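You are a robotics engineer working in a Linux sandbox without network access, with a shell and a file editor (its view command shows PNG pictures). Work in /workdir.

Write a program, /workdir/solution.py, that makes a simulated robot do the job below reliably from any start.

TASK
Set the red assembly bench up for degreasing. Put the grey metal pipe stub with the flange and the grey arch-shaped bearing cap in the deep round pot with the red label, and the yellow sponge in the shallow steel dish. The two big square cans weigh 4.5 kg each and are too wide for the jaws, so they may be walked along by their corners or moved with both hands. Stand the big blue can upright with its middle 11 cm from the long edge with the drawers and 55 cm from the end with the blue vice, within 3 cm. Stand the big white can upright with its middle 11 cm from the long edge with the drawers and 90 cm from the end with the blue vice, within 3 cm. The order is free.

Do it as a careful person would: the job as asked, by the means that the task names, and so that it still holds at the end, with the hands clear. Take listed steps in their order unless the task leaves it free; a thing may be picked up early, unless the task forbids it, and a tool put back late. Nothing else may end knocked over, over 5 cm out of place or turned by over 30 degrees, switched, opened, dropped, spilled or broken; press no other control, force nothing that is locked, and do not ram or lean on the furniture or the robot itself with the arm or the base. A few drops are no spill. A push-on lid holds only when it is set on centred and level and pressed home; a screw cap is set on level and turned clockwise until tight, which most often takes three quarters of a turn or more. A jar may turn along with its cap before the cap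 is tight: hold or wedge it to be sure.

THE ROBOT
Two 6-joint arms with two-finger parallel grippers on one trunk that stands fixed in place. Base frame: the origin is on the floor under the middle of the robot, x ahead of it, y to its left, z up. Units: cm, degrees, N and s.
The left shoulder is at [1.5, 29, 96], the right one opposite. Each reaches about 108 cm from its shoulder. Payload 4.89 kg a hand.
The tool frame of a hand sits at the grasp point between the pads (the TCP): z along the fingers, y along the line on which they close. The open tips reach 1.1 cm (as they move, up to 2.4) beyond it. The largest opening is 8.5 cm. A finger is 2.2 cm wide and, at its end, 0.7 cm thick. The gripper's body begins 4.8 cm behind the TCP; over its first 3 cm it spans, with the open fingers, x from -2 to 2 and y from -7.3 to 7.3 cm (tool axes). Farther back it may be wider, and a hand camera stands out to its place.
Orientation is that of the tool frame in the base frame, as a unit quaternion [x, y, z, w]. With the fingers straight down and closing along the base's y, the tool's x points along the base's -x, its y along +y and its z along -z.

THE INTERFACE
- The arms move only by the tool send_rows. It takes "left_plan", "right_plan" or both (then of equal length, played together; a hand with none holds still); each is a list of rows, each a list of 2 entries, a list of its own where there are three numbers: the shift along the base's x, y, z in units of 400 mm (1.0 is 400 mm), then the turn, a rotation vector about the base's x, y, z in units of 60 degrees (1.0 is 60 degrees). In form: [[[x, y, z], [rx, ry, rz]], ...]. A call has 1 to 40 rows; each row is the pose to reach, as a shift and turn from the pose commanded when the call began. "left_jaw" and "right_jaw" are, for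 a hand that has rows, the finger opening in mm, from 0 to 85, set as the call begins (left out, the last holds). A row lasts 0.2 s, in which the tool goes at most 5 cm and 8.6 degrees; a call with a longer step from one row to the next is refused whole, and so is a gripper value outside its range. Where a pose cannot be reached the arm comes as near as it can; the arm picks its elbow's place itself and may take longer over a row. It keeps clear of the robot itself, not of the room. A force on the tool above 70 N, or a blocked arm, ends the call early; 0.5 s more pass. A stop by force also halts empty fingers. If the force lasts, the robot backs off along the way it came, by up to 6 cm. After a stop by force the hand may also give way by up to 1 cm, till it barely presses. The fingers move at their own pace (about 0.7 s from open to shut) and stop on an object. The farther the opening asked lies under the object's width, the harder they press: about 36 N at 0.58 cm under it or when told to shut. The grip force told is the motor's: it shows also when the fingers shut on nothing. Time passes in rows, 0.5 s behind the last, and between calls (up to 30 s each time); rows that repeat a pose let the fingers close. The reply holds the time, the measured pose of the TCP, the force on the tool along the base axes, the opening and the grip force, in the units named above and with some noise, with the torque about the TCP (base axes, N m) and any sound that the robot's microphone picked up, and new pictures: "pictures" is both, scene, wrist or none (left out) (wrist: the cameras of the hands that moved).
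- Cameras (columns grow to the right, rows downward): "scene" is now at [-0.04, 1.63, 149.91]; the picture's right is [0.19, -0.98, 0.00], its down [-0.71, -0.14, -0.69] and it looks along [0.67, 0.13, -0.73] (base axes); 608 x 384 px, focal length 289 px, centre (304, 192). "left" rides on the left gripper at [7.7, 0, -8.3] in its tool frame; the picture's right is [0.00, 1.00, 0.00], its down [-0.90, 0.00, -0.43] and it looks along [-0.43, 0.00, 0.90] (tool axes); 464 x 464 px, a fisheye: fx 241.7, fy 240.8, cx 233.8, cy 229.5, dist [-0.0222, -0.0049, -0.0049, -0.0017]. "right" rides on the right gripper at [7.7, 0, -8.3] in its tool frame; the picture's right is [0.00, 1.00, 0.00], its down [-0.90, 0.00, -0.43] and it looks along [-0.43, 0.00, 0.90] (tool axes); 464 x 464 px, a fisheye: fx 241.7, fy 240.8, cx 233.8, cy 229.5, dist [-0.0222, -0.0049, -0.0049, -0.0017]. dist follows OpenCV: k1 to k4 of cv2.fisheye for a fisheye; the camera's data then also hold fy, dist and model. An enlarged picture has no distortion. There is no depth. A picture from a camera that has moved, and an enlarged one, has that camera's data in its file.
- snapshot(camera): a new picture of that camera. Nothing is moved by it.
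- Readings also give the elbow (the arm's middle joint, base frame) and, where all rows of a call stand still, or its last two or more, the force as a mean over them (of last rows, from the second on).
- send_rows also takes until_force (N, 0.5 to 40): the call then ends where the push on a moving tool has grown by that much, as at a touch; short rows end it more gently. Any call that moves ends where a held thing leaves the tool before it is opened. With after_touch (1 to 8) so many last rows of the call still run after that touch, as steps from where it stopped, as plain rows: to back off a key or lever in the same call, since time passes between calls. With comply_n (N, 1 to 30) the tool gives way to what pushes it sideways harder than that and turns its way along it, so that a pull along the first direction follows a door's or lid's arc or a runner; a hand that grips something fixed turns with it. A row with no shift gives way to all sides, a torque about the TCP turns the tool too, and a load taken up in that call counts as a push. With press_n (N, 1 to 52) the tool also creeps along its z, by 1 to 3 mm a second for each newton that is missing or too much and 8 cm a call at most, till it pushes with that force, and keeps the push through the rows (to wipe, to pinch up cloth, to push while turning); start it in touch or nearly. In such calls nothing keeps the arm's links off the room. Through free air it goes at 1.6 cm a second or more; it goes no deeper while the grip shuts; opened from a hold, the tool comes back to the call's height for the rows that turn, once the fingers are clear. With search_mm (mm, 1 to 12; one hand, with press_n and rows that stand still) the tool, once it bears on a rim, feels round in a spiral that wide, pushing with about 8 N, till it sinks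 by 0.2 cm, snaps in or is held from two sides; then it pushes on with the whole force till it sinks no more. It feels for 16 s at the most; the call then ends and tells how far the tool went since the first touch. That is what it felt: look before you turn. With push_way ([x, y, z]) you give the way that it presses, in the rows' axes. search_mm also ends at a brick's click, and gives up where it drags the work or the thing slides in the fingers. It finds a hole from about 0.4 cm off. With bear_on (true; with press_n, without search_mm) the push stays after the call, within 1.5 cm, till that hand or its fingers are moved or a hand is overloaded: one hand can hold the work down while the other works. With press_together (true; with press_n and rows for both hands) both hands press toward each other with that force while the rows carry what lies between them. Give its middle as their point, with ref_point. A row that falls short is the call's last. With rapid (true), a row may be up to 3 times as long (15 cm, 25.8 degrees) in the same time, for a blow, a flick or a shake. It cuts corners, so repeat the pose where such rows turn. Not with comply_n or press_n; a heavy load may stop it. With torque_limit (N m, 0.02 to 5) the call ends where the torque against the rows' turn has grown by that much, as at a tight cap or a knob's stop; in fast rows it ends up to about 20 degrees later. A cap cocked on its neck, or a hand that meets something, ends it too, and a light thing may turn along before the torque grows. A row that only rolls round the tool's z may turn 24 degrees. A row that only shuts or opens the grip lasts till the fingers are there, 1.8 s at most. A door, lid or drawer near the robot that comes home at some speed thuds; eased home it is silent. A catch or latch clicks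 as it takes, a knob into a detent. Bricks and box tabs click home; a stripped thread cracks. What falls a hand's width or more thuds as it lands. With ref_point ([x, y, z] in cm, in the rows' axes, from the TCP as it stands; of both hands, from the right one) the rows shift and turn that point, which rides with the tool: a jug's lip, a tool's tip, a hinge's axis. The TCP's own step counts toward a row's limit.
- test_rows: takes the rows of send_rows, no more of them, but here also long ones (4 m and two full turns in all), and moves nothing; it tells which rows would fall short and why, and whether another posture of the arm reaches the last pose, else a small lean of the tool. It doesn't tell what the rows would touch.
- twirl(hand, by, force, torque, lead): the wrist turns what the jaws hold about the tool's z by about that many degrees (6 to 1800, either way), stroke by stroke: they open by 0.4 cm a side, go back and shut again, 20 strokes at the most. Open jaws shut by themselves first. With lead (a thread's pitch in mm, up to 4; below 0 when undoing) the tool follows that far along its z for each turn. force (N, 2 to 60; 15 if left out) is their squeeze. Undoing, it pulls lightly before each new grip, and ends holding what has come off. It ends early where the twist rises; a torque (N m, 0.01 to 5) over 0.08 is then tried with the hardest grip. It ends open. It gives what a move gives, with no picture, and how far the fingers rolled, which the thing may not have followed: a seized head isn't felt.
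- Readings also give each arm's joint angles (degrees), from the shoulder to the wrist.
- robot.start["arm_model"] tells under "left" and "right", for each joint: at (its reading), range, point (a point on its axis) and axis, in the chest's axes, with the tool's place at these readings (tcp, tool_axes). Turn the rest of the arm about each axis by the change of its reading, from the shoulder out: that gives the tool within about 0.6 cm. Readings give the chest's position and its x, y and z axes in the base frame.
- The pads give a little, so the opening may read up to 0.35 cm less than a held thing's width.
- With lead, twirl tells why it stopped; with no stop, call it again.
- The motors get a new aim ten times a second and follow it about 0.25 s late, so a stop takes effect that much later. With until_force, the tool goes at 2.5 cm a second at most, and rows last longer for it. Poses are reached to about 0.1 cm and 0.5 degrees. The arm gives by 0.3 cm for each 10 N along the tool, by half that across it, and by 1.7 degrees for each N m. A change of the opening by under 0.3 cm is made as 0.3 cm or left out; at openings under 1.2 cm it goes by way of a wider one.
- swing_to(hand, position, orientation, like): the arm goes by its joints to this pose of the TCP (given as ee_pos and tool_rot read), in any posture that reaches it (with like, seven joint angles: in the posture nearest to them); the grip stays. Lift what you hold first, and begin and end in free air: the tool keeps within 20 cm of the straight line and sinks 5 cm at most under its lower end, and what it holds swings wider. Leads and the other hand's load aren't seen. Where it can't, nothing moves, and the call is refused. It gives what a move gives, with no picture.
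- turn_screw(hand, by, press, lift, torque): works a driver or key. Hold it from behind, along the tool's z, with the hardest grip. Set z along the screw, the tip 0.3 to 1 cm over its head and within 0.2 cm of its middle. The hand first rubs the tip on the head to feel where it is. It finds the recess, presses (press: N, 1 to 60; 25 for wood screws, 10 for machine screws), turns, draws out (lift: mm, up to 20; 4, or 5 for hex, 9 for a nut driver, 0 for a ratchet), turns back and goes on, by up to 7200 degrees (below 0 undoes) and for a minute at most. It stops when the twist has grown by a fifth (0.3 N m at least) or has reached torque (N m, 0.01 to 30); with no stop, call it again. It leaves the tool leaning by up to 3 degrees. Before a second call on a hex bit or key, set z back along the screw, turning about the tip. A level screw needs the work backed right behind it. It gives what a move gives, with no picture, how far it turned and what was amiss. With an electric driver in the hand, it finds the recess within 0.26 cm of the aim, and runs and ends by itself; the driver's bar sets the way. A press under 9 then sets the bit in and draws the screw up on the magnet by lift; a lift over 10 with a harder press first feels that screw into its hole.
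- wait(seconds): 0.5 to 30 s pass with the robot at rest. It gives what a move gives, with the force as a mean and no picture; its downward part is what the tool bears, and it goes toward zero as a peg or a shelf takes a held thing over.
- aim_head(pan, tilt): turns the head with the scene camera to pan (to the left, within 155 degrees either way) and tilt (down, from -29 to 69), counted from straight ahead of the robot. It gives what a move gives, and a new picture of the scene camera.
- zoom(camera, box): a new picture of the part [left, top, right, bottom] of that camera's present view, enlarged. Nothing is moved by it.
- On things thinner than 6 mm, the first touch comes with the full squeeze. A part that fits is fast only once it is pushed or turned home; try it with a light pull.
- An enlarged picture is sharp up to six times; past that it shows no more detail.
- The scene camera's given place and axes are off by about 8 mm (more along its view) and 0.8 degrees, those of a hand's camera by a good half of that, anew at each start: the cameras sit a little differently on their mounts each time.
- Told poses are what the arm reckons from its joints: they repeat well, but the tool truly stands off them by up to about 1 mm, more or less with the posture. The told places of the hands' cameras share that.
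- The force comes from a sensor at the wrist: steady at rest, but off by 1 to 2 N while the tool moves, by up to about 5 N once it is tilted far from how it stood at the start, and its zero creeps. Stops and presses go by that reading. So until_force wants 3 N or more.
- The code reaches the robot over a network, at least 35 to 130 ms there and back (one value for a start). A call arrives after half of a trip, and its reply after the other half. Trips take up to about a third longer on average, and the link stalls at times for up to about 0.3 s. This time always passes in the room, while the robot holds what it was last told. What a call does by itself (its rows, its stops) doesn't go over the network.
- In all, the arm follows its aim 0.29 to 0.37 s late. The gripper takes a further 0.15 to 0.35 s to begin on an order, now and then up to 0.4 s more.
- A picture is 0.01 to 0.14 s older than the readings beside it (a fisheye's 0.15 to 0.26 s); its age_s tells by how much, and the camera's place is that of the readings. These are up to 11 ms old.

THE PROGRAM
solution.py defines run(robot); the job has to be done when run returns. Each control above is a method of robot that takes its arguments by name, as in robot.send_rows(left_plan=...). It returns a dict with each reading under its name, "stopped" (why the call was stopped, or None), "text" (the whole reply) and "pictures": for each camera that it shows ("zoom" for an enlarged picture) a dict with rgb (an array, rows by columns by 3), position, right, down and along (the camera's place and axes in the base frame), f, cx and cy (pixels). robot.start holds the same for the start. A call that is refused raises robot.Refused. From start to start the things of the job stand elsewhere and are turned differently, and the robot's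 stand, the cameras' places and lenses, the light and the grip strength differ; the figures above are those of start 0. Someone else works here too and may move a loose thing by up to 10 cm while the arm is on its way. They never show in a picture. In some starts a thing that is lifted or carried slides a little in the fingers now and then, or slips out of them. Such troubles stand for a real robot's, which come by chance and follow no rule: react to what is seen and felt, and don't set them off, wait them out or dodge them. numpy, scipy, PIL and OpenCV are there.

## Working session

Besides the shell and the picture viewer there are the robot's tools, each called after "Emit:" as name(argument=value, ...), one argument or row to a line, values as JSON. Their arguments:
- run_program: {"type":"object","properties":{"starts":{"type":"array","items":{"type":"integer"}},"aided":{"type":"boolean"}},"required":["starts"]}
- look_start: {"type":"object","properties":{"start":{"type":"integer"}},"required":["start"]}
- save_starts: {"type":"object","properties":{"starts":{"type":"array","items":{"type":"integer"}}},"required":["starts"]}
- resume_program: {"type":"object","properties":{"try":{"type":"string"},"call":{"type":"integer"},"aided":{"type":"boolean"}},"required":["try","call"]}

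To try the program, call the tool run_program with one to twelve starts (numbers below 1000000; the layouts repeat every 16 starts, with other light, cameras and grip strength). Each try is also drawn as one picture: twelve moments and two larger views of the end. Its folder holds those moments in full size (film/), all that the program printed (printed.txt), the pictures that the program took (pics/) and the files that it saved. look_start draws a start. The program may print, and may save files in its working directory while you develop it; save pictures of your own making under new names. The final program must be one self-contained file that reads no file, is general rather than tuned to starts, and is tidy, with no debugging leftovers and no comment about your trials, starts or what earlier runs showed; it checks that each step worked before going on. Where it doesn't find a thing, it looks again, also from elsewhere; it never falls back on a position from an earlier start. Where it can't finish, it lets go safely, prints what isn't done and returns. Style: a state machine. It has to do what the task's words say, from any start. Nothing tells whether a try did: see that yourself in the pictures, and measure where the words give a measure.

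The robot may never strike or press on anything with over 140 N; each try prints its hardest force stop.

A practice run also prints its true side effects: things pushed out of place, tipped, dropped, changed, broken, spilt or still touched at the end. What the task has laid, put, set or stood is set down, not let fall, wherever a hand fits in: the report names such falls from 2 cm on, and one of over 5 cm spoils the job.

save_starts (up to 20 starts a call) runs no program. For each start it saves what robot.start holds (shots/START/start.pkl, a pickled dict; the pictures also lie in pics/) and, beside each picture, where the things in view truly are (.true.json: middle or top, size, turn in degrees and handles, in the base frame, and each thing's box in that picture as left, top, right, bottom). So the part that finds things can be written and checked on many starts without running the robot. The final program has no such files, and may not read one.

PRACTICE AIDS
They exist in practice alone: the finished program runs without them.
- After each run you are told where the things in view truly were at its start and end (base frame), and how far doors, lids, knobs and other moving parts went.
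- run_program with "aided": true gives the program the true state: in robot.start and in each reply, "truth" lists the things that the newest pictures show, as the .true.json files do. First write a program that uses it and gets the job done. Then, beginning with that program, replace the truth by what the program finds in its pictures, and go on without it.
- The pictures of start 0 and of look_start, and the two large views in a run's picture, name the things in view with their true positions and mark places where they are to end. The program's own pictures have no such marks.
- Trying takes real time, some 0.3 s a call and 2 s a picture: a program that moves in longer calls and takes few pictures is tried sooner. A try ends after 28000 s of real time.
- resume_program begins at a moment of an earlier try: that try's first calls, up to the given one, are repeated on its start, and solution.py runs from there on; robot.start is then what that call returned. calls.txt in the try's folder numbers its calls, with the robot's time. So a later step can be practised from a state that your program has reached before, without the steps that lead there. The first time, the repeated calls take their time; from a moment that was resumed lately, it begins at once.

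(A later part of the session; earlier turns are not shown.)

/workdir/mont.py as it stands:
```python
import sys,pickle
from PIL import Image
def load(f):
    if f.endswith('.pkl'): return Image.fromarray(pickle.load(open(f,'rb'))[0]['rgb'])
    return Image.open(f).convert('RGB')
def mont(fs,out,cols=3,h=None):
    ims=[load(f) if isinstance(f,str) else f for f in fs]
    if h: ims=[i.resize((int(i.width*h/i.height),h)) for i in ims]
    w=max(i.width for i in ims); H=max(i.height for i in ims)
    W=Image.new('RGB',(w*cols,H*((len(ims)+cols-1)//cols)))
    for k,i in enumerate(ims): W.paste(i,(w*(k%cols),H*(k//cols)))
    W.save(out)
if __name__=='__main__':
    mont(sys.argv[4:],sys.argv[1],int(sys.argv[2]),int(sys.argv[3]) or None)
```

```bash
cd /workdir; ls runs/013_start0/pics | head -80; cat runs/013_start0/printed.txt | tail -20; cat src/a_base.py src/b_kin.py src/c_body.py src/d_world.py
```

```text
000_left.json
000_left.png
000_right.json
000_right.png
000_scene.json
000_scene.png
004_left.json
004_left.png
008_left.json
008_left.png
010_left.json
010_left.png
013_left.json
013_left.png
018_right.json
018_right.png
020_right.json
020_right.png
023_right.json
023_right.png
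027_left.json
027_left.png
030_left.json
030_left.png
035_left.json
035_left.png
045_left.json
045_left.png
049_left.json
049_left.png
052_left.json
052_left.png
059_left.json
059_left.png
068_left.json
068_left.png
072_right.json
072_right.png
075_right.json
075_right.png
079_right.json
079_right.png
088_right.json
088_right.png
092_left.json
092_left.png
094_left.json
094_left.png
098_left.json
098_left.png
100_left.json
100_left.png
102_left.json
102_left.png
104_left.json
104_left.png
107_left.json
107_left.png
109_left.json
109_left.png
111_left.json
111_left.png
114_left.json
114_left.png
116_left.json
116_left.png
118_left.json
118_left.png
122_left.json
122_left.png
126_right.json
126_right.png
128_right.json
128_right.png
131_right.json
131_right.png
133_right.json
133_right.png
136_right.json
136_right.png
import itertools
from collections import Counter
from dataclasses import dataclass, replace
from functools import cached_property

import cv2
import numpy as np
from scipy.optimize import least_squares
from scipy.spatial.transform import Rotation

# Units are cm, degrees and N; places are in the robot's base frame.
HANDS = ("left", "right")
UP = np.array([0.0, 0.0, 1.0])
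TOP = 88.0                                   # height of the bench top


# ---------------------------------------------------------------- geometry

def turn(vector):
    """Rotation matrix of a rotation vector in degrees."""
    return cv2.Rodrigues(np.radians(np.asarray(vector, float)))[0]


def spin(angle):
    """Rotation about the vertical."""
    c, s = np.cos(np.radians(angle)), np.sin(np.radians(angle))
    return np.array([[c, -s, 0.0], [s, c, 0.0], [0.0, 0.0, 1.0]])


def turn_between(first, second):
    """Rotation vector, in degrees, that takes one orientation to another."""
    return Rotation.from_matrix(second @ first.T).as_rotvec(degrees=True)


def wrap(angle, period=360.0):
    return (angle + period / 2) % period - period / 2


def bearing(vector):
    return np.degrees(np.arctan2(vector[1], vector[0]))


def length(vector):
    return float(np.linalg.norm(vector))


def pointing(yaw, pitch=0.0, roll=0.0):
    """Fingers down, camera behind them as seen along yaw; pitch swings the tips forward."""
    return spin(yaw) @ turn([roll, 0, 0]) @ turn([0, -pitch, 0]) @ np.diag([-1.0, 1.0, -1.0])


@dataclass(frozen=True)
class Pose:
    """A frame: its origin and its axes as columns."""
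    p: np.ndarray
    R: np.ndarray

    @staticmethod
    def flat(x, y, yaw, z=TOP):
        return Pose(np.array([x, y, z], float), spin(yaw))

    @property
    def yaw(self):
        return bearing(self.R[:, 0])

    def __matmul__(self, other):
        return Pose(self.p + self.R @ other.p, self.R @ other.R)

    def inverse(self):
        return Pose(-self.R.T @ self.p, self.R.T)

    def place(self, points):
        return np.asarray(points, float) @ self.R.T + self.p

    def local(self, points):
        return (np.asarray(points, float) - self.p) @ self.R

    def shifted(self, shift):
        return Pose(self.p + shift, self.R)

    def raised(self, height):
        return self.shifted(height * UP)

    def turned(self, rotation):
        return Pose(self.p, rotation @ self.R)


def densify(poses, step=4.5, angle=8.0):
    """The poses after the first, with others in between so that no step is too long."""
    out = []
    for a, b in zip(poses, poses[1:]):
        w = turn_between(a.R, b.R)
        n = int(max(1, np.ceil(length(b.p - a.p) / step), np.ceil(length(w) / angle)))
        out += [Pose(a.p + (b.p - a.p) * k / n, turn(w * k / n) @ a.R) for k in range(1, n + 1)]
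    return out


# ---------------------------------------------------------------- the arms' shape

UPPER_ARM, FOREARM, WRIST_OFFSET, WRIST_LINK, HAND_LENGTH = 42.5, 39.2, 13.3, 10.0, 24.2
SIDE = {"left": 1.0, "right": -1.0}
ARM_BASE = {hand: np.array([6.0, 42.0 * side, 96.0]) for hand, side in SIDE.items()}
MOST_ROLL = 170.0


def tip_reach(opening):
    """How far the finger tips stand beyond the TCP."""
    return float(np.interp(opening, [2.5, 4.0, 6.0, 7.0, 8.5], [2.45, 2.3, 1.97, 1.7, 1.17]))


class Posture:
    """Elbow-up inverse kinematics of one arm for a list of tool poses."""

    def __init__(self, hand, poses):
        self.p = np.array([pose.p for pose in poses])
        self.R = np.array([pose.R for pose in poses])
        side, base, z = SIDE[hand], ARM_BASE[hand], self.R[:, :, 2]
        wrist = self.p - HAND_LENGTH * z
        rel = wrist - base
        radius = np.hypot(rel[:, 0], rel[:, 1])
        heading = np.arctan2(rel[:, 1], rel[:, 0]) + side * np.arcsin(
            np.minimum(1, WRIST_OFFSET / radius))
        out = np.stack([np.cos(heading), np.sin(heading), 0 * heading], 1)
        across = np.cross(UP, out)
        link = np.cross(z, across)
        upright = np.linalg.norm(link, axis=1)
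        link /= upright[:, None] + 1e-9
        knuckle = wrist - WRIST_LINK * link
        r, h = ((knuckle - base) * out).sum(1), (knuckle - base)[:, 2]
        span = np.hypot(r, h)
        lift = np.arctan2(h, r) + np.arccos(np.clip(
            (span ** 2 + UPPER_ARM ** 2 - FOREARM ** 2) / (2 * span * UPPER_ARM), -1, 1))
        elbow = base + UPPER_ARM * (np.cos(lift)[:, None] * out + np.sin(lift)[:, None] * UP)
        x = self.R[:, :, 0]
        self.roll = np.degrees(np.arctan2((np.cross(link, x) * z).sum(1), -(link * x).sum(1)))
        self.slack = UPPER_ARM + FOREARM - span
        self.fits = ((self.slack > 1.0) & (span > 22) & (r > 2) & (radius > WRIST_OFFSET + 8)
                     & (upright > 0.4) & (np.abs(self.roll) < MOST_ROLL))
        inward = -side * WRIST_OFFSET * across
        self.links = [(base + inward, elbow + inward, 6.0, 7), (elbow + inward, elbow, 6.5, 3),
                      (elbow, knuckle - inward, 4.5, 9),
                      (knuckle - 1.2 * inward, knuckle + 0.2 * inward, 4.6, 5),
                      (knuckle, wrist + 2.5 * link, 4.4, 4), (wrist - 2.5 * z, wrist + 4 * z, 4.4, 3)]

    def reachable(self):
        """Whether the arm can run through all the poses without passing a joint's end."""
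        return bool(self.fits.all() and (np.abs(np.diff(self.roll)) < 90).all())

    def arm_balls(self):
        """Balls (x, y, z, radius) that fill the links, for each pose."""
        balls = []
        for a, b, radius, count in self.links:
            for t in np.linspace(0, 1, count):
                centre = a + (b - a) * t
                balls.append(np.column_stack([centre, np.full(len(centre), radius)]))
        return np.stack(balls, 1)

    def carried(self, balls):
        """Balls given in the tool frame, placed at each pose."""
        centres = np.einsum("nij,kj->nki", self.R, balls[:, :3]) + self.p[:, None]
        radii = np.broadcast_to(balls[:, 3:], centres.shape[:2] + (1,))
        return np.concatenate([centres, radii], 2)


def string_of_balls(first, last, radius, count):
    return [[*point, radius] for point in np.linspace(first, last, count)]


def hand_balls(opening):
    """Balls (x, y, z, radius) in the tool frame that fill the hand and its camera."""
    tip, half = tip_reach(opening), opening / 2
    swing = np.radians(np.interp(opening, [0, 3.5, 6, 8.5], [46, 29, 16, 0]))
    knuckle = (3.06 + 3.15 * np.cos(swing) + 0.38 * np.sin(swing),
               -8.35 + 3.15 * np.sin(swing) - 0.38 * np.cos(swing))
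    finger = []
    for x in (-0.7, 0.7):
        finger += string_of_balls((x, half + 0.38, tip - 0.4), (x, half + 0.4, tip - 1.8), 0.4, 3)
        finger += string_of_balls((x, half + 0.55, tip - 2.5), (x, half + 0.9, tip - 4.3), 0.6, 3)
        finger += string_of_balls((x, half + 2.5, tip - 5.15), (x, *knuckle), 0.62, 5)
        finger += string_of_balls((x, half + 0.7, tip - 5.0), (x, 1.3, -7.7), 1.1, 4)
    finger = np.array(finger)
    body = [[0, y, -6.8, 2.0] for y in (-1.8, 0, 1.8)]
    body += [[2.9 * np.cos(a), 2.9 * np.sin(a), -8.9, 1.0] for a in np.arange(12) * np.pi / 6]
    body += string_of_balls((0, 0, -11.2), (0, 0, -19), 4.0, 5)
    plug = [[-4.55, y, z, 0.75] for y in (-1.0, 1.0) for z in (-9.1, -10.6, -12.1)]
    camera = [[x, y, z, 0.7] for y in (-0.55, 0.55)
              for x, z in ((8.95, -11.0), (7.95, -11.6), (7.4, -10.1), (8.35, -9.45))]
    camera += string_of_balls((7.0, 0, -11.6), (4.5, 0, -12.6), 0.9, 3)
    return np.vstack([finger, finger * [1, -1, 1, 1], body, plug, camera])


# ---------------------------------------------------------------- the things and the room

@dataclass(frozen=True)
class Block:
    """An upright box with rounded corners; a disc where the rounding is half its width."""
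    pose: Pose
    size: tuple
    rounding: float = 0.0

    def outline(self, height=0.0, grown=0.0):
        angles = np.radians(np.arange(7.5, 360, 15))
        ring = np.column_stack([np.cos(angles), np.sin(angles)])
        points = (np.sign(ring) * (np.array(self.size[:2]) / 2 - self.rounding)
                  + ring * (self.rounding + grown))
        return self.pose.place(np.column_stack([points, np.full(len(points), height)]))

    def rim(self, height=0.0, spacing=1.5):
        """Evenly spaced places round the outline."""
        ring = self.outline(height)
        ring = np.vstack([ring, ring[0]])
        run = np.r_[0, np.cumsum(np.linalg.norm(np.diff(ring, axis=0), axis=1) + 1e-9)]
        marks = np.r_[run[2::6], run[3::6], np.arange(0, run[-1], spacing)]
        return np.column_stack([np.interp(marks, run, axis) for axis in ring.T])

    def side_distance(self, points):
        q = np.abs(self.pose.local(points)[..., :2]) - np.array(self.size[:2]) / 2 + self.rounding
        return (np.linalg.norm(q.clip(0), axis=-1) + np.minimum(q.max(-1), 0)) - self.rounding

    def distance(self, points):
        side, over = self.side_distance(points), points[..., 2] - self.pose.p[2] - self.size[2]
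        return np.hypot(side.clip(0), over.clip(0)) + np.minimum(np.maximum(side, over), 0)


class Hollow(Block):
    """A vessel as it is met from inside: a thick wall round the outline."""

    def side_distance(self, points):
        return np.abs(super().side_distance(points) - 4) - 4


# The bench's fittings, as keep-out boxes: cm from the drawer edge, cm from the vice end, height,
# and the rounding of the corners.
FITTINGS = {
    "vice foot": (4.5, 17.5, 3.5, 16.5, 2.5, 6.5),
    "vice jaws": (1.5, 12.5, 4.5, 15.5, 13.5, 0),
    "vice anvil": (12, 21, 6.5, 13.5, 10.5, 0),
    "vice handle": (-6, 2, 3, 16, 15, 0),
    "cylinder head": (41, 62, 13, 55, 14.5, 0),
    "spark plugs": (43.5, 62, 17, 52, 20.5, 0),
    "head's left foot": (38, 42, 12, 18, 1.5, 0),
    "head's right foot": (38, 42, 50, 56, 1.5, 0),
    "vacuum tester": (41, 66, 62.5, 83.5, 11, 0),
    "vacuum switch": (38.5, 41, 65, 69, 7.5, 0),
    "vacuum clamp": (45, 66, 67, 80, 52, 0),
    "heater": (40, 60, 91, 109.5, 12, 0),
    "heater dial": (37.6, 40, 92.8, 97.2, 8, 0),
    "heater key": (38.3, 40, 102.8, 106.2, 7.5, 0),
    "packer": (42, 66, 116, 131, 46, 0),
    "torque tester's plate": (5, 19, 122, 140, 1.5, 0),
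    "torque tester": (6, 18, 124, 140, 7.5, 0),
    "torque wrench": (6, 18, 129, 185, 13, 0),
    "far end's tools": (23, 66, 129.5, 200, 3, 0),
    "far end's jig": (42, 66, 131, 200, 35, 0),
}
SURROUNDINGS = {"back of the bench": (62, 90, -10, 200, 55, 0), "crane": (5, 90, -90, -17, 120, 0)}


def fitting_blocks(bench, table):
    return [Block(bench @ Pose.flat((u0 + u1) / 2, -(v0 + v1) / 2, 0, 0), (u1 - u0, v1 - v0, h), r)
            for u0, u1, v0, v1, h, r in table.values()]


def part(long, wide, high, rounding=0.0, x=0.0):
    return Block(Pose.flat(x, 0, 0, 0), (long, wide, high), rounding)


@dataclass(frozen=True)
class Patch:
    """An outline of a thing, and the colour that fills it at each of some heights."""
    outline: np.ndarray
    colours: tuple
    weight: float = 1.0


@dataclass(frozen=True)
class Hold:
    """How a thing is taken; points, yaws and (pitch, roll) tilts go from best to worst."""
    points: tuple                            # between the pads, as low as the tips may go
    width: float
    opening: float
    squeezed: float
    yaws: tuple
    tilts: tuple


@dataclass(frozen=True)
class Kind:
    """A thing's shape and looks; period is the turn after which it looks the same."""
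    bounds: Block
    period: int
    patches: tuple
    hold: Hold = None
    parts: tuple = ()

    @property
    def small(self):
        return self.bounds.size[2] < 10


def pitches(*angles):
    return tuple((angle, 0) for angle in angles)


def can_kind(colour):
    body, screw_cap = part(17, 13, 21, 1.5), part(3.9, 3.9, 23.5, 1.95, -4.3)
    patches = (Patch(body.outline(), ((colour, 20.3), ("not_wood", 0.8)), 0.5),
               Patch(screw_cap.outline(), (("screw_cap", 23.4), ("screw_cap", 22.8)), 0.5))
    hold = Hold(((-4.3, 0, 21.15),), 3.9, 7.5, 0, (0, 180, 30, -30, 150, -150),
                pitches(10, 0, 20, -10, 28, -20, -28))
    return Kind(part(17, 13, 23.5, 1.5), 360, patches, hold, (body, screw_cap))


ARCH = np.array([(-5.5, 2.6), (-5.5, -1.5), (-2.9, -2.6), (2.9, -2.6), (5.5, -1.5), (5.5, 2.6)]
                + [(2.9 * np.cos(a), 2.6 - 2.9 * np.sin(a)) for a in np.linspace(0, np.pi, 11)])
FLANGE = np.array([(4.8, 0), (2.4, 2.85), (0, 3.4), (-2.4, 2.85),
                   (-4.8, 0), (-2.4, -2.85), (0, -3.4), (2.4, -2.85)])
POT, SPONGE, DISH = part(17.7, 17.7, 17, 8.85), part(9, 6, 3.2, 0.5), part(14, 10, 2.5)
KINDS = {
    "blue can": can_kind("blue"),
    "white can": can_kind("white"),
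    "pot": Kind(POT, 0, (Patch(POT.outline(), (("pot", 17), ("pot", 5))),)),
    "sponge": Kind(
        SPONGE, 180, (Patch(SPONGE.outline(), (("sponge", 3.0), ("sponge", 0.5))),),
        Hold(((0, 0, 0.9), (2.5, 0, 0.9), (-2.5, 0, 0.9)), 5.2, 8.5, 5.0, (0, 180),
             pitches(0, 10, -10, 20, -20) + tuple(itertools.product((0, 15, -15), (12, -12))))),
    "dish": Kind(DISH, 180, (Patch(DISH.outline(), (("grey", 2.4),)),)),
    "bearing cap": Kind(
        part(11, 5.2, 2.2, 0.3), 360, (Patch(ARCH, (("grey", 2.2),)),),
        Hold(((0, -1.35, 0.25),), 2.5, 5.0, 0, (0, 180), pitches(-11, -5, -17))),
    "pipe stub": Kind(
        part(9.6, 6.8, 6, 3.4), 180, (Patch(FLANGE, (("grey", 0.8),)),),
        Hold(((0, 0, 3.0),), 3.3, 7.0, 0, (0, 180, 90, -90, 45, -45, 135, -135),
             pitches(-12, -20, -4)),
        (part(9.6, 3, 1, 1.5), part(6.8, 6.8, 2.5, 3.4), part(3.4, 3.4, 6, 1.7))),
}
CAN_GOALS = {"blue can": (11.0, -55.0, 0.0), "white can": (11.0, -90.0, 0.0)}
HOMES = {"bearing cap": "pot", "pipe stub": "pot", "sponge": "dish"}
PERCH = (0.0, -0.7, 0.0)                     # where on the bearing cap the stub stands firm
INSIDES = {"pot": (part(17, 17, 17, 8.5), 0.4), "dish": (part(13.3, 9.3, 2.5), 0.4)}   # and floor


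def block_of(name, pose):
    return replace(KINDS[name].bounds, pose=pose)


def parts_of(name, pose):
    kind = KINDS[name]
    return [replace(block, pose=pose @ block.pose) for block in kind.parts or [kind.bounds]]
```

```bash
cd /workdir; cat src/e_view.py src/f_find.py
```

```text
# ---------------------------------------------------------------- pictures

class View:
    """One picture with its camera, whose mounting error can be corrected afterwards."""

    def __init__(self, name, picture, body=()):
        self.name, self.rgb, self.body = name, picture["rgb"], np.reshape(body, (-1, 4))
        u, _, v = np.linalg.svd(np.array([picture["right"], picture["down"], picture["along"]]).T)
        self.told = self.pose = Pose(np.array(picture["position"], float), u @ v)
        self.focal = np.array([picture["f"], picture.get("fy", picture["f"])])
        self.centre = np.array([picture["cx"], picture["cy"]])
        self.dist = picture.get("dist")

    def correct(self, error):
        """Apply a mounting error: a shift in cm and a turn in degrees, in the camera's axes."""
        self.pose = self.told @ Pose(error[:3], turn(error[3:]))
        return self

    def project(self, points):
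        q = self.pose.local(points)
        if self.dist is None:
            return q[..., :2] / np.maximum(q[..., 2:], 1e-3) * self.focal + self.centre
        radius = np.hypot(q[..., 0], q[..., 1]) + 1e-9
        angle = np.minimum(np.arctan2(radius, q[..., 2]), 1.5)
        bent = angle * np.polyval([*self.dist[::-1], 1.0], angle ** 2)
        return q[..., :2] * (bent / radius)[..., None] * self.focal + self.centre

    def sample(self, image, points):
        """Values of an image of this view at a 2-D array of places; zero outside it."""
        uv = np.clip(self.project(points), -9, 9999).astype(np.float32)
        return cv2.remap(image, uv[..., 0], uv[..., 1], cv2.INTER_LINEAR)

    def shows(self, point):
        """Whether a place lies well inside the picture and is seen from above."""
        sight = (point - self.pose.p) / length(point - self.pose.p)
        return sight @ self.pose.R[:, 2] > 0.7 and sight[2] < -0.6

    def blot(self, mask, points):
        """Clear the part of a mask that the hull of some places covers."""
        if (self.pose.local(points)[:, 2] > 0).any():
            outline = cv2.convexHull(np.clip(self.project(points), -3000, 3000).astype(np.int32))
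            cv2.fillConvexPoly(mask, outline, 0)

    def blot_block(self, mask, block, grown=0.3):
        ring = np.array([block.outline(z, grown) for z in (0, block.size[2] / 2, block.size[2])])
        self.blot(mask, np.vstack([*ring, *(ring + np.roll(ring, 1, 1)) / 2]))

    @cached_property
    def unhidden(self):
        """Mask of the pixels that show the room and not the robot or the lens's dark rim."""
        rows, columns = np.indices(self.rgb.shape[:2])
        mask = np.ones(rows.shape, np.uint8)
        if self.dist is not None:
            mask[np.hypot(columns - self.centre[0], rows - self.centre[1]) > 243] = 0
        angles = np.arange(10) * np.pi / 5
        for ball in self.body:
            sight = ball[:3] - self.pose.p
            radius = ball[3] + 0.35
            if sight @ self.pose.R[:, 2] > 0.5 and length(sight) > 1.3 * radius:
                a, b = np.linalg.svd(sight[None])[2][1:]
                self.blot(mask, ball[:3] + radius * (np.outer(np.cos(angles), a)
                                                     + np.outer(np.sin(angles), b)))
        return mask


def ramp(values, low, high):
    return np.clip((values - low) / (high - low), 0, 1).astype(np.float32)


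def log_colours(rgb):
    """Red over green, blue over green and brightness, as logarithms."""
    logs = np.log(cv2.GaussianBlur(rgb.astype(np.float32), (0, 0), 0.7) + 4)
    return np.dstack([logs[..., 0] - logs[..., 1], logs[..., 2] - logs[..., 1], logs[..., 1]])


def wood_colour(views):
    """The bench top's colour as one camera renders it: the warmest of the common dull colours."""
    pixels = np.vstack([log_colours(view.rgb)[view.unhidden > 0][::3] for view in views])
    red, blue, light = pixels.T
    pixels = pixels[(np.abs(red + blue) < 0.25) & (np.abs(red - blue - 0.3) < 0.45) & (light > 3.7)]
    warmth = pixels[:, 0] - pixels[:, 1]
    mode = np.percentile(warmth, 90)
    for _ in range(10):
        mode = np.median(warmth[np.abs(warmth - mode) < 0.1])
    return np.median(pixels[np.abs(warmth - mode) < 0.1], 0)


class Colours:
    """Soft masks of a view's colours, judged against the bench top's brown."""

    def __init__(self, view, wood):
        red, blue, light = np.moveaxis(log_colours(view.rgb) - wood.astype(np.float32), 2, 0)
        warm, green = 1 + (red - blue) / 0.33, -(red + blue) / 2      # grey is 0, 0; wood is 1, 0
        dull, lit = ramp(np.abs(green), 0.2, 0.1), ramp(light, -1.5, -1.0)
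        self.light = light
        self.wood = ramp(warm, 0.3, 0.7) * ramp(warm, 2.0, 1.6) * dull * lit
        self.grey = ramp(warm, 0.7, 0.3) * ramp(warm, -1.0, -0.5) * dull * lit
        self.white = self.grey * ramp(light, 0.25, 0.55)
        self.blue = ramp(warm, -0.6, -1.2) * ramp(green, 0.12, 0.04) * lit
        self.not_wood = 1 - self.wood
        self.sponge = ramp(green, 0.15, 0.33) * ramp(blue, 0.15, 0.0) * lit
        self.pot = np.maximum(ramp(light - 0.4 * ramp(warm, 1.5, 2.0), -0.85, -1.35),
                              ramp(green, -0.2, -0.4))
        self.screw_cap = ramp(warm, -0.9, -0.5) * ramp(light, 0.55, 0.3)


def lattice(frame, xs, ys, height=0.0):
    """Places on a level grid of a frame; rows run along its x, columns along its y."""
    x, y = np.meshgrid(xs, ys, indexing="ij")
    return frame.place(np.dstack([x, y, np.full(x.shape, height)]))


# ---------------------------------------------------------------- the bench and the cameras
# The bench frame has its origin at the top's corner between the drawer edge and the vice end,
# x into the bench, and y along the drawer edge out beyond the vice end.

def rough_bench(views):
    """The bench frame to a few cm: where the wood begins, and where it ends at the vice."""
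    axis = np.arange(-160.0, 160.0)
    places = lattice(Pose.flat(0, 0, 0), axis, axis)
    wood, seen = np.zeros(places.shape[:2], np.float32), np.zeros(places.shape[:2], np.float32)
    for view in views:
        shown = view.sample(view.unhidden, places) * (np.hypot(*places[..., :2].T).T < 150)
        wood += shown * (view.sample(view.colours.wood, places) > 0.7)
        seen += shown
    wood, seen = wood / np.maximum(seen, 1), np.minimum(seen, 1)
    best = (0.0, None)
    for yaw in range(-90, 91):
        warp = cv2.getRotationMatrix2D((160, 160), -yaw, 1.0)
        w, s = (cv2.warpAffine(image, warp, (320, 320))[160:] for image in (wood, seen))
        total = np.cumsum(w.sum(1))
        step = (total[16:] - total[8:-8]) - 2 * (total[8:-8] - total[:-16])
        front = int(step.argmax()) + 9
        if step.max() > best[0]:
            end = int(np.cumsum((w - 0.12 * s)[front:front + 25].sum(0)).argmax()) - 160
            best = (step.max(), Pose.flat(0, 0, yaw) @ Pose.flat(front + 3, end + 8.5, 0, 0))
    return best[1] if best[0] > 150 else None


def grain_matches(first, second, bench):
    """Pairs of places where two views put the same patch of the top's grain."""
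    res, half, reach = 0.25, 12, 10
    places = lattice(bench, np.arange(-3, 42, res), np.arange(-135, 3, res))
    grains, masks = [], []
    for view in (first, second):
        steep = (view.pose.p[2] - TOP) / np.linalg.norm(places - view.pose.p, axis=2) > 0.62
        bare = view.sample(cv2.GaussianBlur(view.colours.wood, (0, 0), 2), places) > 0.8
        mask = (bare & steep & (view.sample(view.unhidden, places) > 0)).astype(np.float32)
        light = view.sample(view.colours.light, places) * mask
        smooth = [cv2.GaussianBlur(light, (0, 0), s) / (cv2.GaussianBlur(mask, (0, 0), s) + 1e-4)
                  for s in (1.0, 5.0)]
        grains.append((smooth[0] - smooth[1]) * mask)
        masks.append(cv2.blur(mask, (2 * half + 1, 2 * half + 1)))
    pairs, wide = [], half + reach
    for i, j in itertools.product(*(range(wide, n - wide, half) for n in places.shape[:2])):
        if min(masks[0][i, j], masks[1][i, j]) < 0.93:
            continue
        fit = cv2.matchTemplate(grains[1][i - wide:i + wide + 1, j - wide:j + wide + 1],
                                grains[0][i - half:i + half + 1, j - half:j + half + 1],
                                cv2.TM_CCOEFF_NORMED)
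        a, b = np.unravel_index(fit.argmax(), fit.shape)
        if fit[a, b] > 0.6 and 0 < min(a, b) and max(a, b) < 2 * reach:
            shift = [k - reach + (c[0] - c[2]) / (2 * (c[0] - 2 * c[1] + c[2]) - 1e-9)
                     for k, c in ((a, fit[a - 1:a + 2, b]), (b, fit[a, b - 1:b + 2]))]
            pairs.append((places[i, j], places[i, j] + bench.R[:, :2] @ shift * res))
    return np.reshape(pairs, (-1, 2, 3))


def mounting_errors(views, bench):
    """Each hand camera's mounting error, such that all views agree on the top's grain."""
    sights = []
    for first, second in itertools.combinations(views, 2):
        pairs = grain_matches(first, second, bench)
        if len(pairs):
            sights.append([(view, view.pose.local(pairs[:, k]))
                           for k, view in enumerate((first, second))])

    def on_top(view, rays, errors):
        error = errors.reshape(2, 6)[HANDS.index(view.name)]
        pose = view.told @ Pose(error[:3], turn(error[3:]))
        rays = rays @ pose.R.T
        return pose.p[:2] + rays[:, :2] * (TOP - pose.p[2]) / rays[:, 2:]

    def residuals(errors):
        gaps = [(on_top(*a, errors) - on_top(*b, errors)).ravel() / 0.12 for a, b in sights]
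        return np.concatenate(gaps + [errors / 0.4])

    errors = least_squares(residuals, np.zeros(12), loss="soft_l1").x
    errors = least_squares(residuals, errors, loss="cauchy").x
    return dict(zip(HANDS, errors.reshape(2, 6)))


def outline_points(view, bench, axis, reach):
    """Places where the wood ends at the drawer edge (axis 0) or at the vice end (axis 1)."""
    outward = (-1, 1)[axis]
    if bench.local(view.pose.p)[axis] * outward > -2:
        return np.zeros((0, 3))                    # from outside, the top's side blurs its edge
    across = np.arange(-reach - 1.5, reach + 1.5, 0.1) * outward
    if axis == 0:
        places = lattice(bench, across, np.arange(-140.0, -15.0)).swapaxes(0, 1).copy()
    else:
        places = lattice(bench, np.arange(2.0, 60.0), across)
    wood, light, shown = (view.sample(image, places) for image in
                          (view.colours.wood, view.colours.light, view.unhidden))
    points = []
    for row in np.flatnonzero(shown.all(1)):
        step = np.convolve(wood[row], np.repeat([-1, 1], 15) / 15, "valid")
        k = int(step.argmax()) + 15
        rise = np.diff(np.exp(light[row, k - 6:k + 7])).clip(0) ** 2
        near = length(places[row, k] - view.pose.p) < 85
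        if step.max() > 0.7 and near and light[row, k + 8] > light[row, k - 8] + 0.15:
            offset = np.average(np.arange(12) - 5.5, weights=rise + 1e-9)
            points.append(places[row, k] + offset * (places[row, 1] - places[row, 0]))
    return np.reshape(points, (-1, 3))


def exact_bench(views, bench):
    """The bench frame fitted to its two edges, and whether both were seen well."""
    for reach in (7.0, 2.0):
        edges = [bench.local(np.vstack([outline_points(view, bench, axis, reach) for view in views]))
                 for axis in (0, 1)]

        def gaps(x, edges=edges):
            frame = Pose.flat(*x, 0)
            return [frame.local(points)[:, axis] for axis, points in enumerate(edges)]

        x = [np.median(points[:, axis]) if len(points) else 0 for axis, points in enumerate(edges)]
        x = least_squares(lambda x: np.concatenate(gaps(x) + [1e-3 * x]), x + [0],
                          loss="soft_l1", f_scale=0.2).x
        bench = bench @ Pose.flat(*x, 0)
    front, end = (int((np.abs(gap) < 0.5).sum()) for gap in gaps(x))
    return bench, front >= 40 and end >= 10


# ---------------------------------------------------------------- finding the things

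def evidence(views, masks, colours, frame, xs, ys):
    """For each cell of a grid: 1 where the colours fill its column, -1 where not, 0 if unseen;
    and how well it is seen."""
    total, weights = np.zeros((2, len(xs), len(ys)), np.float32)
    for view, mask in zip(views, masks):
        filled, shown = 1.0, 1.0
        for colour, height in colours:
            places = lattice(frame, xs, ys, height)
            filled = np.minimum(filled, view.sample(getattr(view.colours, colour), places))
            shown = shown * view.sample(mask, places)
        sight = view.pose.p - places
        far = np.linalg.norm(sight, axis=2)
        weight = shown * (sight[..., 2].clip(0) / far) ** 6 * (45 / far) ** 2
        total += weight * (2 * filled - 1)
        weights += weight
    return np.array([total, weights]) / (weights + 0.002)


def stencil(outline, yaw, res, half):
    """Weights that reward a filled outline and an empty band round it; a perfect match is 1."""
    fine = 3
    inside = np.zeros((fine * (2 * half + 1),) * 2, np.uint8)
    corners = (outline[:, :2] @ spin(yaw)[:2, :2].T / res + half + 0.5) * fine - 0.5
    cv2.fillPoly(inside, [np.round(corners[:, ::-1] * 16).astype(np.int32)], 1, shift=4)
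    band = 1.1 * fine / res
    outer = (inside == 0) & (cv2.distanceTransform(1 - inside, cv2.DIST_L2, 3) <= band)
    inner = inside * np.where(cv2.distanceTransform(inside, cv2.DIST_L2, 3) <= band, 1.0, 0.15)
    weights = (inner / inner.sum() - outer / outer.sum()) / 2
    return cv2.resize(weights.astype(np.float32), (2 * half + 1,) * 2,
                      interpolation=cv2.INTER_AREA) * fine ** 2


def best_match(kind, views, masks, frame, window, yaws, res):
    """The score and pose of a kind's best match with its middle in a window of a frame."""
    half = int((np.hypot(*kind.bounds.size[:2]) / 2 + 1.5) / res)
    xs, ys = (np.arange(low - half * res, high + (half + 0.5) * res, res) for low, high in window)
    maps = [evidence(views, masks, patch.colours, frame, xs, ys) for patch in kind.patches]
    best = (-1.0, 1.0, None)
    for yaw in yaws:
        stencils = [patch.weight * stencil(patch.outline, yaw, res, half) for patch in kind.patches]
        fit = sum(cv2.matchTemplate(image, weights, cv2.TM_CCORR)
                  for (image, _), weights in zip(maps, stencils))
        i, j = np.unravel_index(fit.argmax(), fit.shape)
        if fit[i, j] > best[0]:
            seen = sum((seen[i:i + 2 * half + 1, j:j + 2 * half + 1] * np.abs(weights)).sum()
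                       for (_, seen), weights in zip(maps, stencils))
            best = (fit[i, j], seen, frame @ Pose.flat(xs[i + half], ys[j + half], yaw, 0))
    return float(best[0] / max(best[1], 0.55)), best[2]


def hiding_masks(views, bench, blocks, floor):
    """For each view, the pixels that none of the blocks covers (nor the floor, if asked)."""
    masks = []
    for view in views:
        mask = view.unhidden.copy()
        for block in blocks:
            view.blot_block(mask, block)
        if floor:
            on_top = np.zeros_like(mask)
            corners = [(0.3, -0.3), (0.3, -170), (60, -170), (60, -0.3), (0.3, -0.3)]
            rim = np.vstack([np.linspace((*a, 0), (*b, 0), 40) for a, b in zip(corners, corners[1:])])
            cv2.fillPoly(on_top, [view.project(bench.place(rim)).astype(np.int32)], 1)
            mask &= on_top
        masks.append(mask)
    return masks


def locate(name, views, bench, known, near=None, within=13.0):
    """Search the bench, or a square round a place, for a thing; gives a score and a pose."""
    kind, order = KINDS[name], list(KINDS)
    blocks = [block_of(other, pose) for other, pose in known.items()
              if name not in CAN_GOALS and order.index(other) < order.index(name)]
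    blocks += fitting_blocks(bench, FITTINGS) if kind.small else []
    masks = hiding_masks(views, bench, blocks, kind.small)
    window = np.array([(1.0, 38.0), (-128.0, -3.0)])
    if near is not None:
        middle = bench.local(near)[:2, None]
        window = np.clip(middle + [-within, within], window[:, :1], window[:, 1:])
    _, pose = best_match(kind, views, masks, bench, window, range(0, kind.period or 1, 9), 0.5)
    yaws = np.arange(-9, 9.1, 1.5) if kind.period else [0]
    return best_match(kind, views, masks, pose, [(-1.2, 1.2)] * 2, yaws, 0.12)


def clutter(views, bench, known):
    """Low keep-out blocks round whatever else lies on the bench."""
    res = 0.5
    blocks = [block_of(name, pose) for name, pose in known.items()] + fitting_blocks(bench, FITTINGS)
    xs, ys = np.arange(1, 39, res), np.arange(-130, -1, res)
    masks = hiding_masks(views, bench, blocks, True)
    there = evidence(views, masks, (("grey", 0.8),), bench, xs, ys)[0] > 0
    there = cv2.morphologyEx(there.astype(np.uint8), cv2.MORPH_CLOSE, np.ones((3, 3)))
    there = cv2.morphologyEx(there, cv2.MORPH_OPEN, np.ones((5, 5)))
    found = []
    for contour in cv2.findContours(there, cv2.RETR_EXTERNAL, cv2.CHAIN_APPROX_NONE)[0]:
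        if cv2.contourArea(contour) * res ** 2 > 8:
            (j, i), (a, b), yaw = cv2.minAreaRect(contour)
            size = (b * res + 1, a * res + 1, 1.8)
            found.append(Block(bench @ Pose.flat(xs[0] + i * res, ys[0] + j * res, -yaw, 0),
                               size, min(size[:2]) / 3))
    return found
```

```bash
cd /workdir; cat src/g_plan.py src/h_walk.py src/i_body.py
```

```text
# ---------------------------------------------------------------- planning the arms' ways

CLEAR_HEIGHT = TOP + 26.5                    # nothing loose on the bench reaches so high
CAMERA = np.array([7.7, 0.0, -8.3])          # in the tool frame


class Scene:
    """What is known of the bench and of the things on it."""

    def __init__(self, bench):
        self.bench, self.things, self.clutter = bench, {}, []
        self.fixed = fitting_blocks(bench, FITTINGS | SURROUNDINGS)

    def obstacles(self, *but):
        return self.fixed + self.clutter + [block for name, pose in self.things.items()
                                            if name not in but for block in parts_of(name, pose)]

    def at_home(self, name):
        if name not in self.things or HOMES[name] not in self.things:
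            return False
        vessel = block_of(HOMES[name], self.things[HOMES[name]])
        return vessel.side_distance(block_of(name, self.things[name]).outline()).max() < 0.2

    def goal(self, name):
        return self.bench.place(CAN_GOALS[name])


def gaps(balls, blocks, most=5.0):
    """For each set of balls, the least gap to any of the blocks."""
    centres, radii = balls[..., :3], balls[..., 3]
    least = np.full(radii.shape[:-1], most)
    low, high = (bound(centres.reshape(-1, 3), 0) for bound in (np.min, np.max))
    for block in blocks:
        away = length((np.clip(block.pose.p, low, high) - block.pose.p)[:2])
        if away - np.hypot(*block.size[:2]) / 2 < most + radii.max():
            least = np.minimum(least, (block.distance(centres) - radii).min(-1))
    return least


def clearance(hand, poses, balls, blocks):
    """The least gap of the arm and the tool's balls along a way; far below zero if out of reach."""
    posture = Posture(hand, poses)
    if not posture.reachable():
        return -99.0
    return min(gaps(posture.carried(balls), blocks).min(), gaps(posture.arm_balls(), blocks).min())


def laden(name, grip, opening):
    """The hand's balls with those of a thing that it holds; grip is the thing's pose in the tool."""
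    points = np.vstack([block.rim(z) for block in parts_of(name, grip) for z in (0, block.size[2])])
    return np.vstack([hand_balls(opening), np.column_stack([points, np.zeros(len(points))])])


def lowest(pose, balls):
    return (pose.place(balls[:, :3])[:, 2] - balls[:, 3]).min()


def within_reach(hand, poses):
    """The poses, each leaned outward as little as lets the arm reach it."""
    poses = list(poses)
    for _ in range(20):
        short = np.flatnonzero(Posture(hand, poses).slack < 2.0)
        for k in short:
            axis = np.cross(poses[k].p - ARM_BASE[hand], UP)
            poses[k] = poses[k].turned(turn(2 * axis / length(axis)))
        if not len(short):
            break
    return poses


def shaft(hand, pose, balls):
    """The way straight down to a pose from where the tool's balls clear all loose things."""
    rise = max(CLEAR_HEIGHT - lowest(pose, balls), 0.0)
    heights = np.linspace(rise, 0, int(rise / 2) + 2)
    return within_reach(hand, [pose.raised(height) for height in heights[:-1]]) + [pose]


def flights(hand, start, goal):
    """Straight ways between two poses, turning the short way round and then the long way."""
    def numbers(pose):
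        axis = np.cross(-UP, pose.R[:, 2])
        tilt = axis / (length(axis) + 1e-9) * np.degrees(np.arctan2(length(axis), -pose.R[2, 2]))
        return np.r_[pose.p, tilt, bearing(-turn(-tilt) @ pose.R[:, 0])]

    first, change = numbers(start), numbers(goal) - numbers(start)
    short = wrap(change[6])
    for change[6] in (short, short - np.copysign(360, short)):
        count = int(max(length(change[:3]) / 3.5, length(change[3:]) / 7)) + 2
        way = [Pose(q[:3], turn(q[3:6]) @ pointing(q[6]))
               for q in np.linspace(first, first + change, count)]
        yield [start] + within_reach(hand, way[1:-1] or [goal]) + [goal]


def rest_pose(hand):
    return Pose(ARM_BASE[hand] + (26, 10 * SIDE[hand], 38), pointing(20 * SIDE[hand]))


def plan_flight(hand, start, goal, balls, blocks):
    """A clear way above the loose things: straight, or else by way of the rest pose."""
    wanted = min(2.0, *(clearance(hand, [pose], balls, blocks) - 0.3 for pose in (start, goal)))

    def straight(a, b):
        return next((way for way in flights(hand, a, b)
                     if clearance(hand, way, balls, blocks) > max(wanted, -1.0)), None)

    way = straight(start, goal)
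    if way is None:
        halves = straight(start, rest_pose(hand)), straight(rest_pose(hand), goal)
        way = halves[0] + halves[1] if all(halves) else None
    return way


def viewpoint(hand, place, yaw, height=46.0):
    """The tool pose that puts the camera so high over a place on the bench."""
    R = pointing(yaw)
    return within_reach(hand, [Pose(np.r_[place[:2], TOP + height] - R @ CAMERA, R)])[0]


def lookout(hand, pose, place):
    """A tool pose shifted level so that the camera sees a place past what the fingers hold."""
    eye, sight = pose.place(CAMERA), pose.R[:, 2]
    seen = eye + sight * (place[2] - eye[2]) / sight[2]
    return within_reach(hand, [pose.shifted(place - seen)])[0]


# ---------------------------------------------------------------- taking and setting down

@dataclass
class Plan:
    """One handling of a thing: the hand, the thing's pose in the tool, and what follows."""
    name: str
    hand: str
    grip: Pose
    cost: float
    handover: bool = False
    steps: tuple = ()


def grasp_pose(thing, hold, point, yaw, tilt):
    point, R = thing.place(point), pointing(thing.yaw + yaw, *tilt)
    pose = Pose(point - R[:, 2] * (tip_reach(hold.width) - 1.0), R)
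    return pose.raised(point[2] - min(lowest(pose, hand_balls(opening))
                                      for opening in (hold.width, hold.opening)))


def grasps(scene, name):
    """All clear grasps of a thing, the best first."""
    thing, hold = scene.things[name], KINDS[name].hold
    balls, blocks, plans = hand_balls(hold.opening), scene.obstacles(name), []
    for hand, (i, point), (j, yaw), (k, tilt) in itertools.product(
            HANDS, enumerate(hold.points), enumerate(hold.yaws), enumerate(hold.tilts)):
        tool = grasp_pose(thing, hold, point, yaw, tilt)
        posture = Posture(hand, [tool])
        if posture.reachable() and posture.slack[0] > 2.0:
            gap = clearance(hand, shaft(hand, tool, balls), balls, blocks)
            cost = (0.5 * min(i, 1) + 0.1 * j + 0.3 * k + 1.5 * max(0, 2.8 - gap) ** 2
                    + (posture.roll[0] / 150) ** 2 + length(tool.p - ARM_BASE[hand]) / 50)
            if gap > 0.3:
                plans.append(Plan(name, hand, tool.inverse() @ thing, cost))
    return sorted(plans, key=lambda plan: plan.cost)


def best_descent(plan, place, leeway, yaws, blocks):
    """The clearest way down that stands the thing near a place, or None if all are too tight."""
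    balls = laden(plan.name, plan.grip, KINDS[plan.name].hold.width + 1.0)
    near = [block for block in blocks if block.side_distance(place.p) < 10]
    axis = np.linspace(-leeway, leeway, int(8 * leeway) + 1)
    shifts = lattice(Pose.flat(0, 0, 0, 0), axis, axis).reshape(-1, 3)
    best = (np.inf, None)
    for yaw in yaws:
        tool = place @ Pose.flat(0, 0, yaw, 0) @ plan.grip.inverse()
        posture = Posture(plan.hand, [tool])
        if not posture.reachable():
            continue
        low = posture.carried(balls)[0]
        low = low[low[:, 2] < TOP + 22] + np.pad(shifts, ((0, 0), (0, 1)))[:, None]
        shift = shifts[np.argmax(gaps(low, near) - 0.1 * np.linalg.norm(shifts, axis=1))]
        way = shaft(plan.hand, tool.shifted(shift), balls)
        gap = clearance(plan.hand, way, balls, blocks)
        cost = (-10 * min(gap, 1.2) + length(turn_between(way[0].R, tool.R)) / 5
                + (posture.roll[0] / 150) ** 2)
        if gap > 0.3 and cost < best[0]:
            best = (cost, way)
    return best[1]


def way_home(scene, plan):
    """The way down into a thing's vessel; the stub goes on top of the bearing cap."""
    home = HOMES[plan.name]
    vessel, (inside, floor) = scene.things[home], INSIDES[home]
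    place, leeway = vessel.raised(floor), inside.size[1] / 2 - 4.4
    if plan.name == "pipe stub" and scene.at_home("bearing cap"):
        perch = scene.things["bearing cap"].place(PERCH)
        place, leeway = place.shifted((perch - place.p) * (1, 1, 0)), 0.75
    blocks = scene.obstacles(*HOMES, home) + [Hollow(vessel, inside.size, inside.rounding)]
    return best_descent(plan, place, leeway, range(0, 360, KINDS[home].period or 20), blocks)


def way_to_handover(scene, plan):
    """The way down to a free place on the bench that both arms reach."""
    spots = lattice(scene.bench, np.arange(8.0, 30), np.arange(-120.0, -10)).reshape(-1, 3)
    blocks = scene.obstacles(plan.name)
    room = gaps(np.pad(spots, ((0, 0), (0, 1)))[:, None], blocks, most=11.0)
    far = np.max([np.linalg.norm(spots - base, axis=1) for base in ARM_BASE.values()], 0)
    spot = spots[np.argmax(room - 0.15 * far - (far - 78).clip(0))]
    return best_descent(plan, Pose(spot, scene.bench.R), 0, range(0, 360, 30), blocks)


def plan_delivery(scene, name):
    """A grasp with which a thing gets home, or else to where the other hand can take it on."""
    plans = grasps(scene, name)
    for hand in sorted({plan.hand for plan in plans},
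                       key=lambda hand: min(plan.cost for plan in plans if plan.hand == hand)):
        for plan in [plan for plan in plans if plan.hand == hand][:8]:
            if way_home(scene, plan):
                return plan
    return next((replace(plan, handover=True) for plan in plans[:4]
                 if way_to_handover(scene, plan)), None)


# ---------------------------------------------------------------- walking a can
# A can is held by its screw cap, tipped onto its rear edge, and swivelled on one rear corner
# after the other. A step is the side of that corner (1 is left) and the angle of the swivel.

REAR_CORNER = np.array([8.0, 6.0, 0.0])
WALK_PITCH, WALK_ROLL = 3.0, 3.0
SWIVELS = np.arange(0.0, 31.0, 6.0)


def about_corner(side, rotation):
    corner = REAR_CORNER * (1, side, 1)
    return Pose(corner - rotation @ corner, rotation)


def tipped(side, roll=WALK_ROLL):
    """A can on one rear corner (side 0: on the rear edge), in the frame of the standing can."""
    return about_corner(side, turn([-side * roll, 0, 0]) @ turn([0, WALK_PITCH, 0]))


def gait(can, steps, roll=WALK_ROLL):
    """For each step, the can's poses from the rear edge over the corner to the rear edge again."""
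    for side, angle in steps:
        stands = [can @ about_corner(side, spin(a))
                  for a in np.linspace(0, angle, int(abs(angle) / 3) + 2)]
        can = stands[-1]
        yield ([stands[0] @ tipped(side, roll * k) for k in (0.33, 0.67)]
               + [stand @ tipped(side, roll) for stand in stands]
               + [can @ tipped(side, roll * k) for k in (0.67, 0.33, 0)]), can


def plan_steps(scene, name):
    """Few steps that bring a can square to its goal, clear of all else; None if there are none."""
    res, corner = 0.25, np.array([-20.0, -150.0])
    cells = lattice(scene.bench, np.arange(corner[0], 60, res), np.arange(corner[1], 0, res))
    cells = np.pad(cells, ((0, 0), (0, 0), (0, 1)))[:, :, None]
    body, blocks = KINDS[name].parts[0], scene.obstacles(name)
    levels = [(gaps(cells, [block for block in blocks if block.size[2] > low], 3.0), high)
              for low, high in ((0, 0), (3, 11), (15, 20))]

    def flat(vectors):
        return vectors[..., 0] + 1j * vectors[..., 1]

    def room(middles, yaws, side):
        least = 3.0
        for field, z in levels:
            points = middles[..., None] + np.exp(1j * np.radians(yaws))[..., None] * flat(
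                tipped(side).place(body.rim(z)))
            i, j = (np.clip((values - low) / res + 0.5, 0, count - 1).astype(int) for values, low, count
                    in zip((points.real, points.imag), corner, field.shape))
            least = np.minimum(least, field[i, j].min(-1))
        return least

    start, goal = scene.bench.inverse() @ scene.things[name], flat(np.array(CAN_GOALS[name]))
    square, edge = 90 * round(start.yaw / 90), min(8.0, start.p[0] - 0.5)
    middles, yaws, costs = np.array([flat(start.p)]), np.array([start.yaw]), np.zeros(1)
    trails, seen, best = np.zeros((1, 0, 2)), np.zeros(0, int), (np.inf, None)
    wedged = min(0, max(room(middles, yaws, side)[0] for side in (1, -1)) - 0.5)
    while len(costs) and trails.shape[1] < 24:
        children, least = [], wedged if trails.shape[1] < 3 else 0
        for side, way in itertools.product((1, -1), repeat=2):
            arm = flat(REAR_CORNER * (1, side, 1))
            new_yaws = yaws[:, None] + way * SWIVELS
            pivots = middles + arm * np.exp(1j * np.radians(yaws))
            moved = pivots[:, None] - arm * np.exp(1j * np.radians(new_yaws))
            gap = np.where((moved.real > edge) & (pivots.real > 2)[:, None],
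                           room(moved, new_yaws, side), -9)
            gap = np.minimum.accumulate(gap, 1)
            parent, k = np.nonzero((gap > least) & (SWIVELS > 0) & (np.abs(new_yaws - square) < 100))
            children.append((moved[parent, k], new_yaws[parent, k],
                             costs[parent] + 1 + (2.5 - gap[parent, k]).clip(0) ** 2,
                             parent, np.column_stack([0 * k + side, way * SWIVELS[k]])))
        middles, yaws, costs, parents, steps = map(np.concatenate, zip(*children))
        off, askew = np.abs(middles - goal), np.abs(yaws - square)
        totals = np.where((off < 0.6) & (askew < 20), costs + off + askew / 20, np.inf)
        if len(totals) and totals.min() < best[0]:
            k = totals.argmin()
            best = (totals[k], [*trails[parents[k]].tolist(), steps[k].tolist()])
        outlook = costs + off / 4 + (askew - 20).clip(0) / 30
        keys = (np.column_stack([middles.real * 2, middles.imag * 2, yaws / 6]).round().astype(int)
                @ (1, 1000, 1000000))
        order = np.argsort(outlook)
        order = order[np.sort(np.unique(keys[order], return_index=True)[1])]
        order = order[(outlook[order] < best[0]) & ~np.isin(keys[order], seen)][:1200]
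        seen = np.r_[seen, keys[order]]
        trails = np.concatenate([trails[parents[order]], steps[order, None]], 1)
        middles, yaws, costs = middles[order], yaws[order], costs[order]
    return best[1]


def plan_walk(scene, name):
    """The grasp with which the most of a can's steps can be made."""
    steps = plan_steps(scene, name)
    if steps is None:
        return None
    balls, blocks = hand_balls(KINDS[name].hold.width), scene.obstacles(name)
    strides, best = [poses for poses, _ in gait(scene.things[name], steps)], None
    for plan in grasps(scene, name):
        held, count = plan.grip.inverse(), 0
        while count < len(steps) and clearance(
                plan.hand, [(pose @ held).raised(1.0) for pose in strides[count][2::3]], balls, blocks) > 1:
            count += 1
        if count > (len(best.steps) if best else 0):
            best = replace(plan, steps=steps[:count])
        if count == len(steps):
            break
    return best


# ---------------------------------------------------------------- driving the robot

class Setback(Exception):
    """A step that did not turn out as planned."""


class Body:
    """The robot's arms and cameras, and its newest readings."""

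    def __init__(self, robot):
        self.robot, self.reading = robot, robot.start

    def pose(self, hand):
        return Pose(np.array(self.reading[f"{hand}_ee_pos"], float),
                    Rotation.from_quat(self.reading[f"{hand}_tool_rot"]).as_matrix())

    def width(self, hand):
        return self.reading[f"{hand}_gripper_width"]

    def squeeze(self, hand):
        return self.reading[f"{hand}_grasp_force"]

    def force(self, hand):
        return np.array(self.reading[f"{hand}_contact_force"], float)

    def move(self, hand, poses, step=4.5, guard=None, opening=None, origin=None):
        """Run the tool through the poses; tells whether it got through without a stop.

        origin is the pose last commanded, for where a load holds the tool off it."""
        origin = origin or self.pose(hand)
        poses = densify([origin, *poses], step, 7.5)
        options = {"until_force": guard} if guard else {}
        if opening is not None:
            options[f"{hand}_jaw"] = 10 * opening
        while poses:
            turns = (turn_between(origin.R, pose.R) for pose in poses[:40])
            turns = itertools.takewhile(lambda vector: length(vector) < 90, turns)
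            rows = [[((pose.p - origin.p) / 40).tolist(), (vector / 60).tolist()]
                    for pose, vector in zip(poses, turns)]
            self.reading = self.robot.send_rows(**{f"{hand}_plan": rows}, **options)
            if self.reading["stopped"]:
                return False
            origin, poses = poses[len(rows) - 1], poses[len(rows):]
        return True

    def jaws(self, hand, opening):
        self.move(hand, [self.pose(hand)] * 3, opening=opening)

    def views(self, pictures):
        balls = []
        for hand in HANDS:
            posture = Posture(hand, [self.pose(hand)])
            balls += [posture.arm_balls()[0], posture.carried(hand_balls(self.width(hand)))[0]]
        return [View(name, picture, np.vstack(balls)) for name, picture in pictures.items()]

    def snapshot(self, hand):
        return self.views(self.robot.snapshot(camera=hand)["pictures"])[0]

    def look_round(self, pan):
        self.reading = self.robot.aim_head(pan=pan, tilt=45)
        return self.views(self.reading["pictures"])[0]
```

```bash
cd /workdir; P=runs/013_start0/pics; python3 mont.py /tmp/m.png 3 464 $P/072_right.png $P/075_right.png $P/079_right.png $P/088_right.png $P/126_right.png $P/136_right.png; ls runs/013_start0/pics | tail -30 | tr '\n' ' '; cat runs/013_start0/printed.txt
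```

```text
131_right.json 131_right.png 133_right.json 133_right.png 136_right.json 136_right.png 138_right.json 138_right.png 140_right.json 140_right.png 142_right.json 142_right.png 145_right.json 145_right.png 147_right.json 147_right.png 149_right.json 149_right.png 151_right.json 151_right.png 154_right.json 154_right.png 156_right.json 156_right.png 158_right.json 158_right.png 160_right.json 160_right.png 165_right.json 165_right.png 
```

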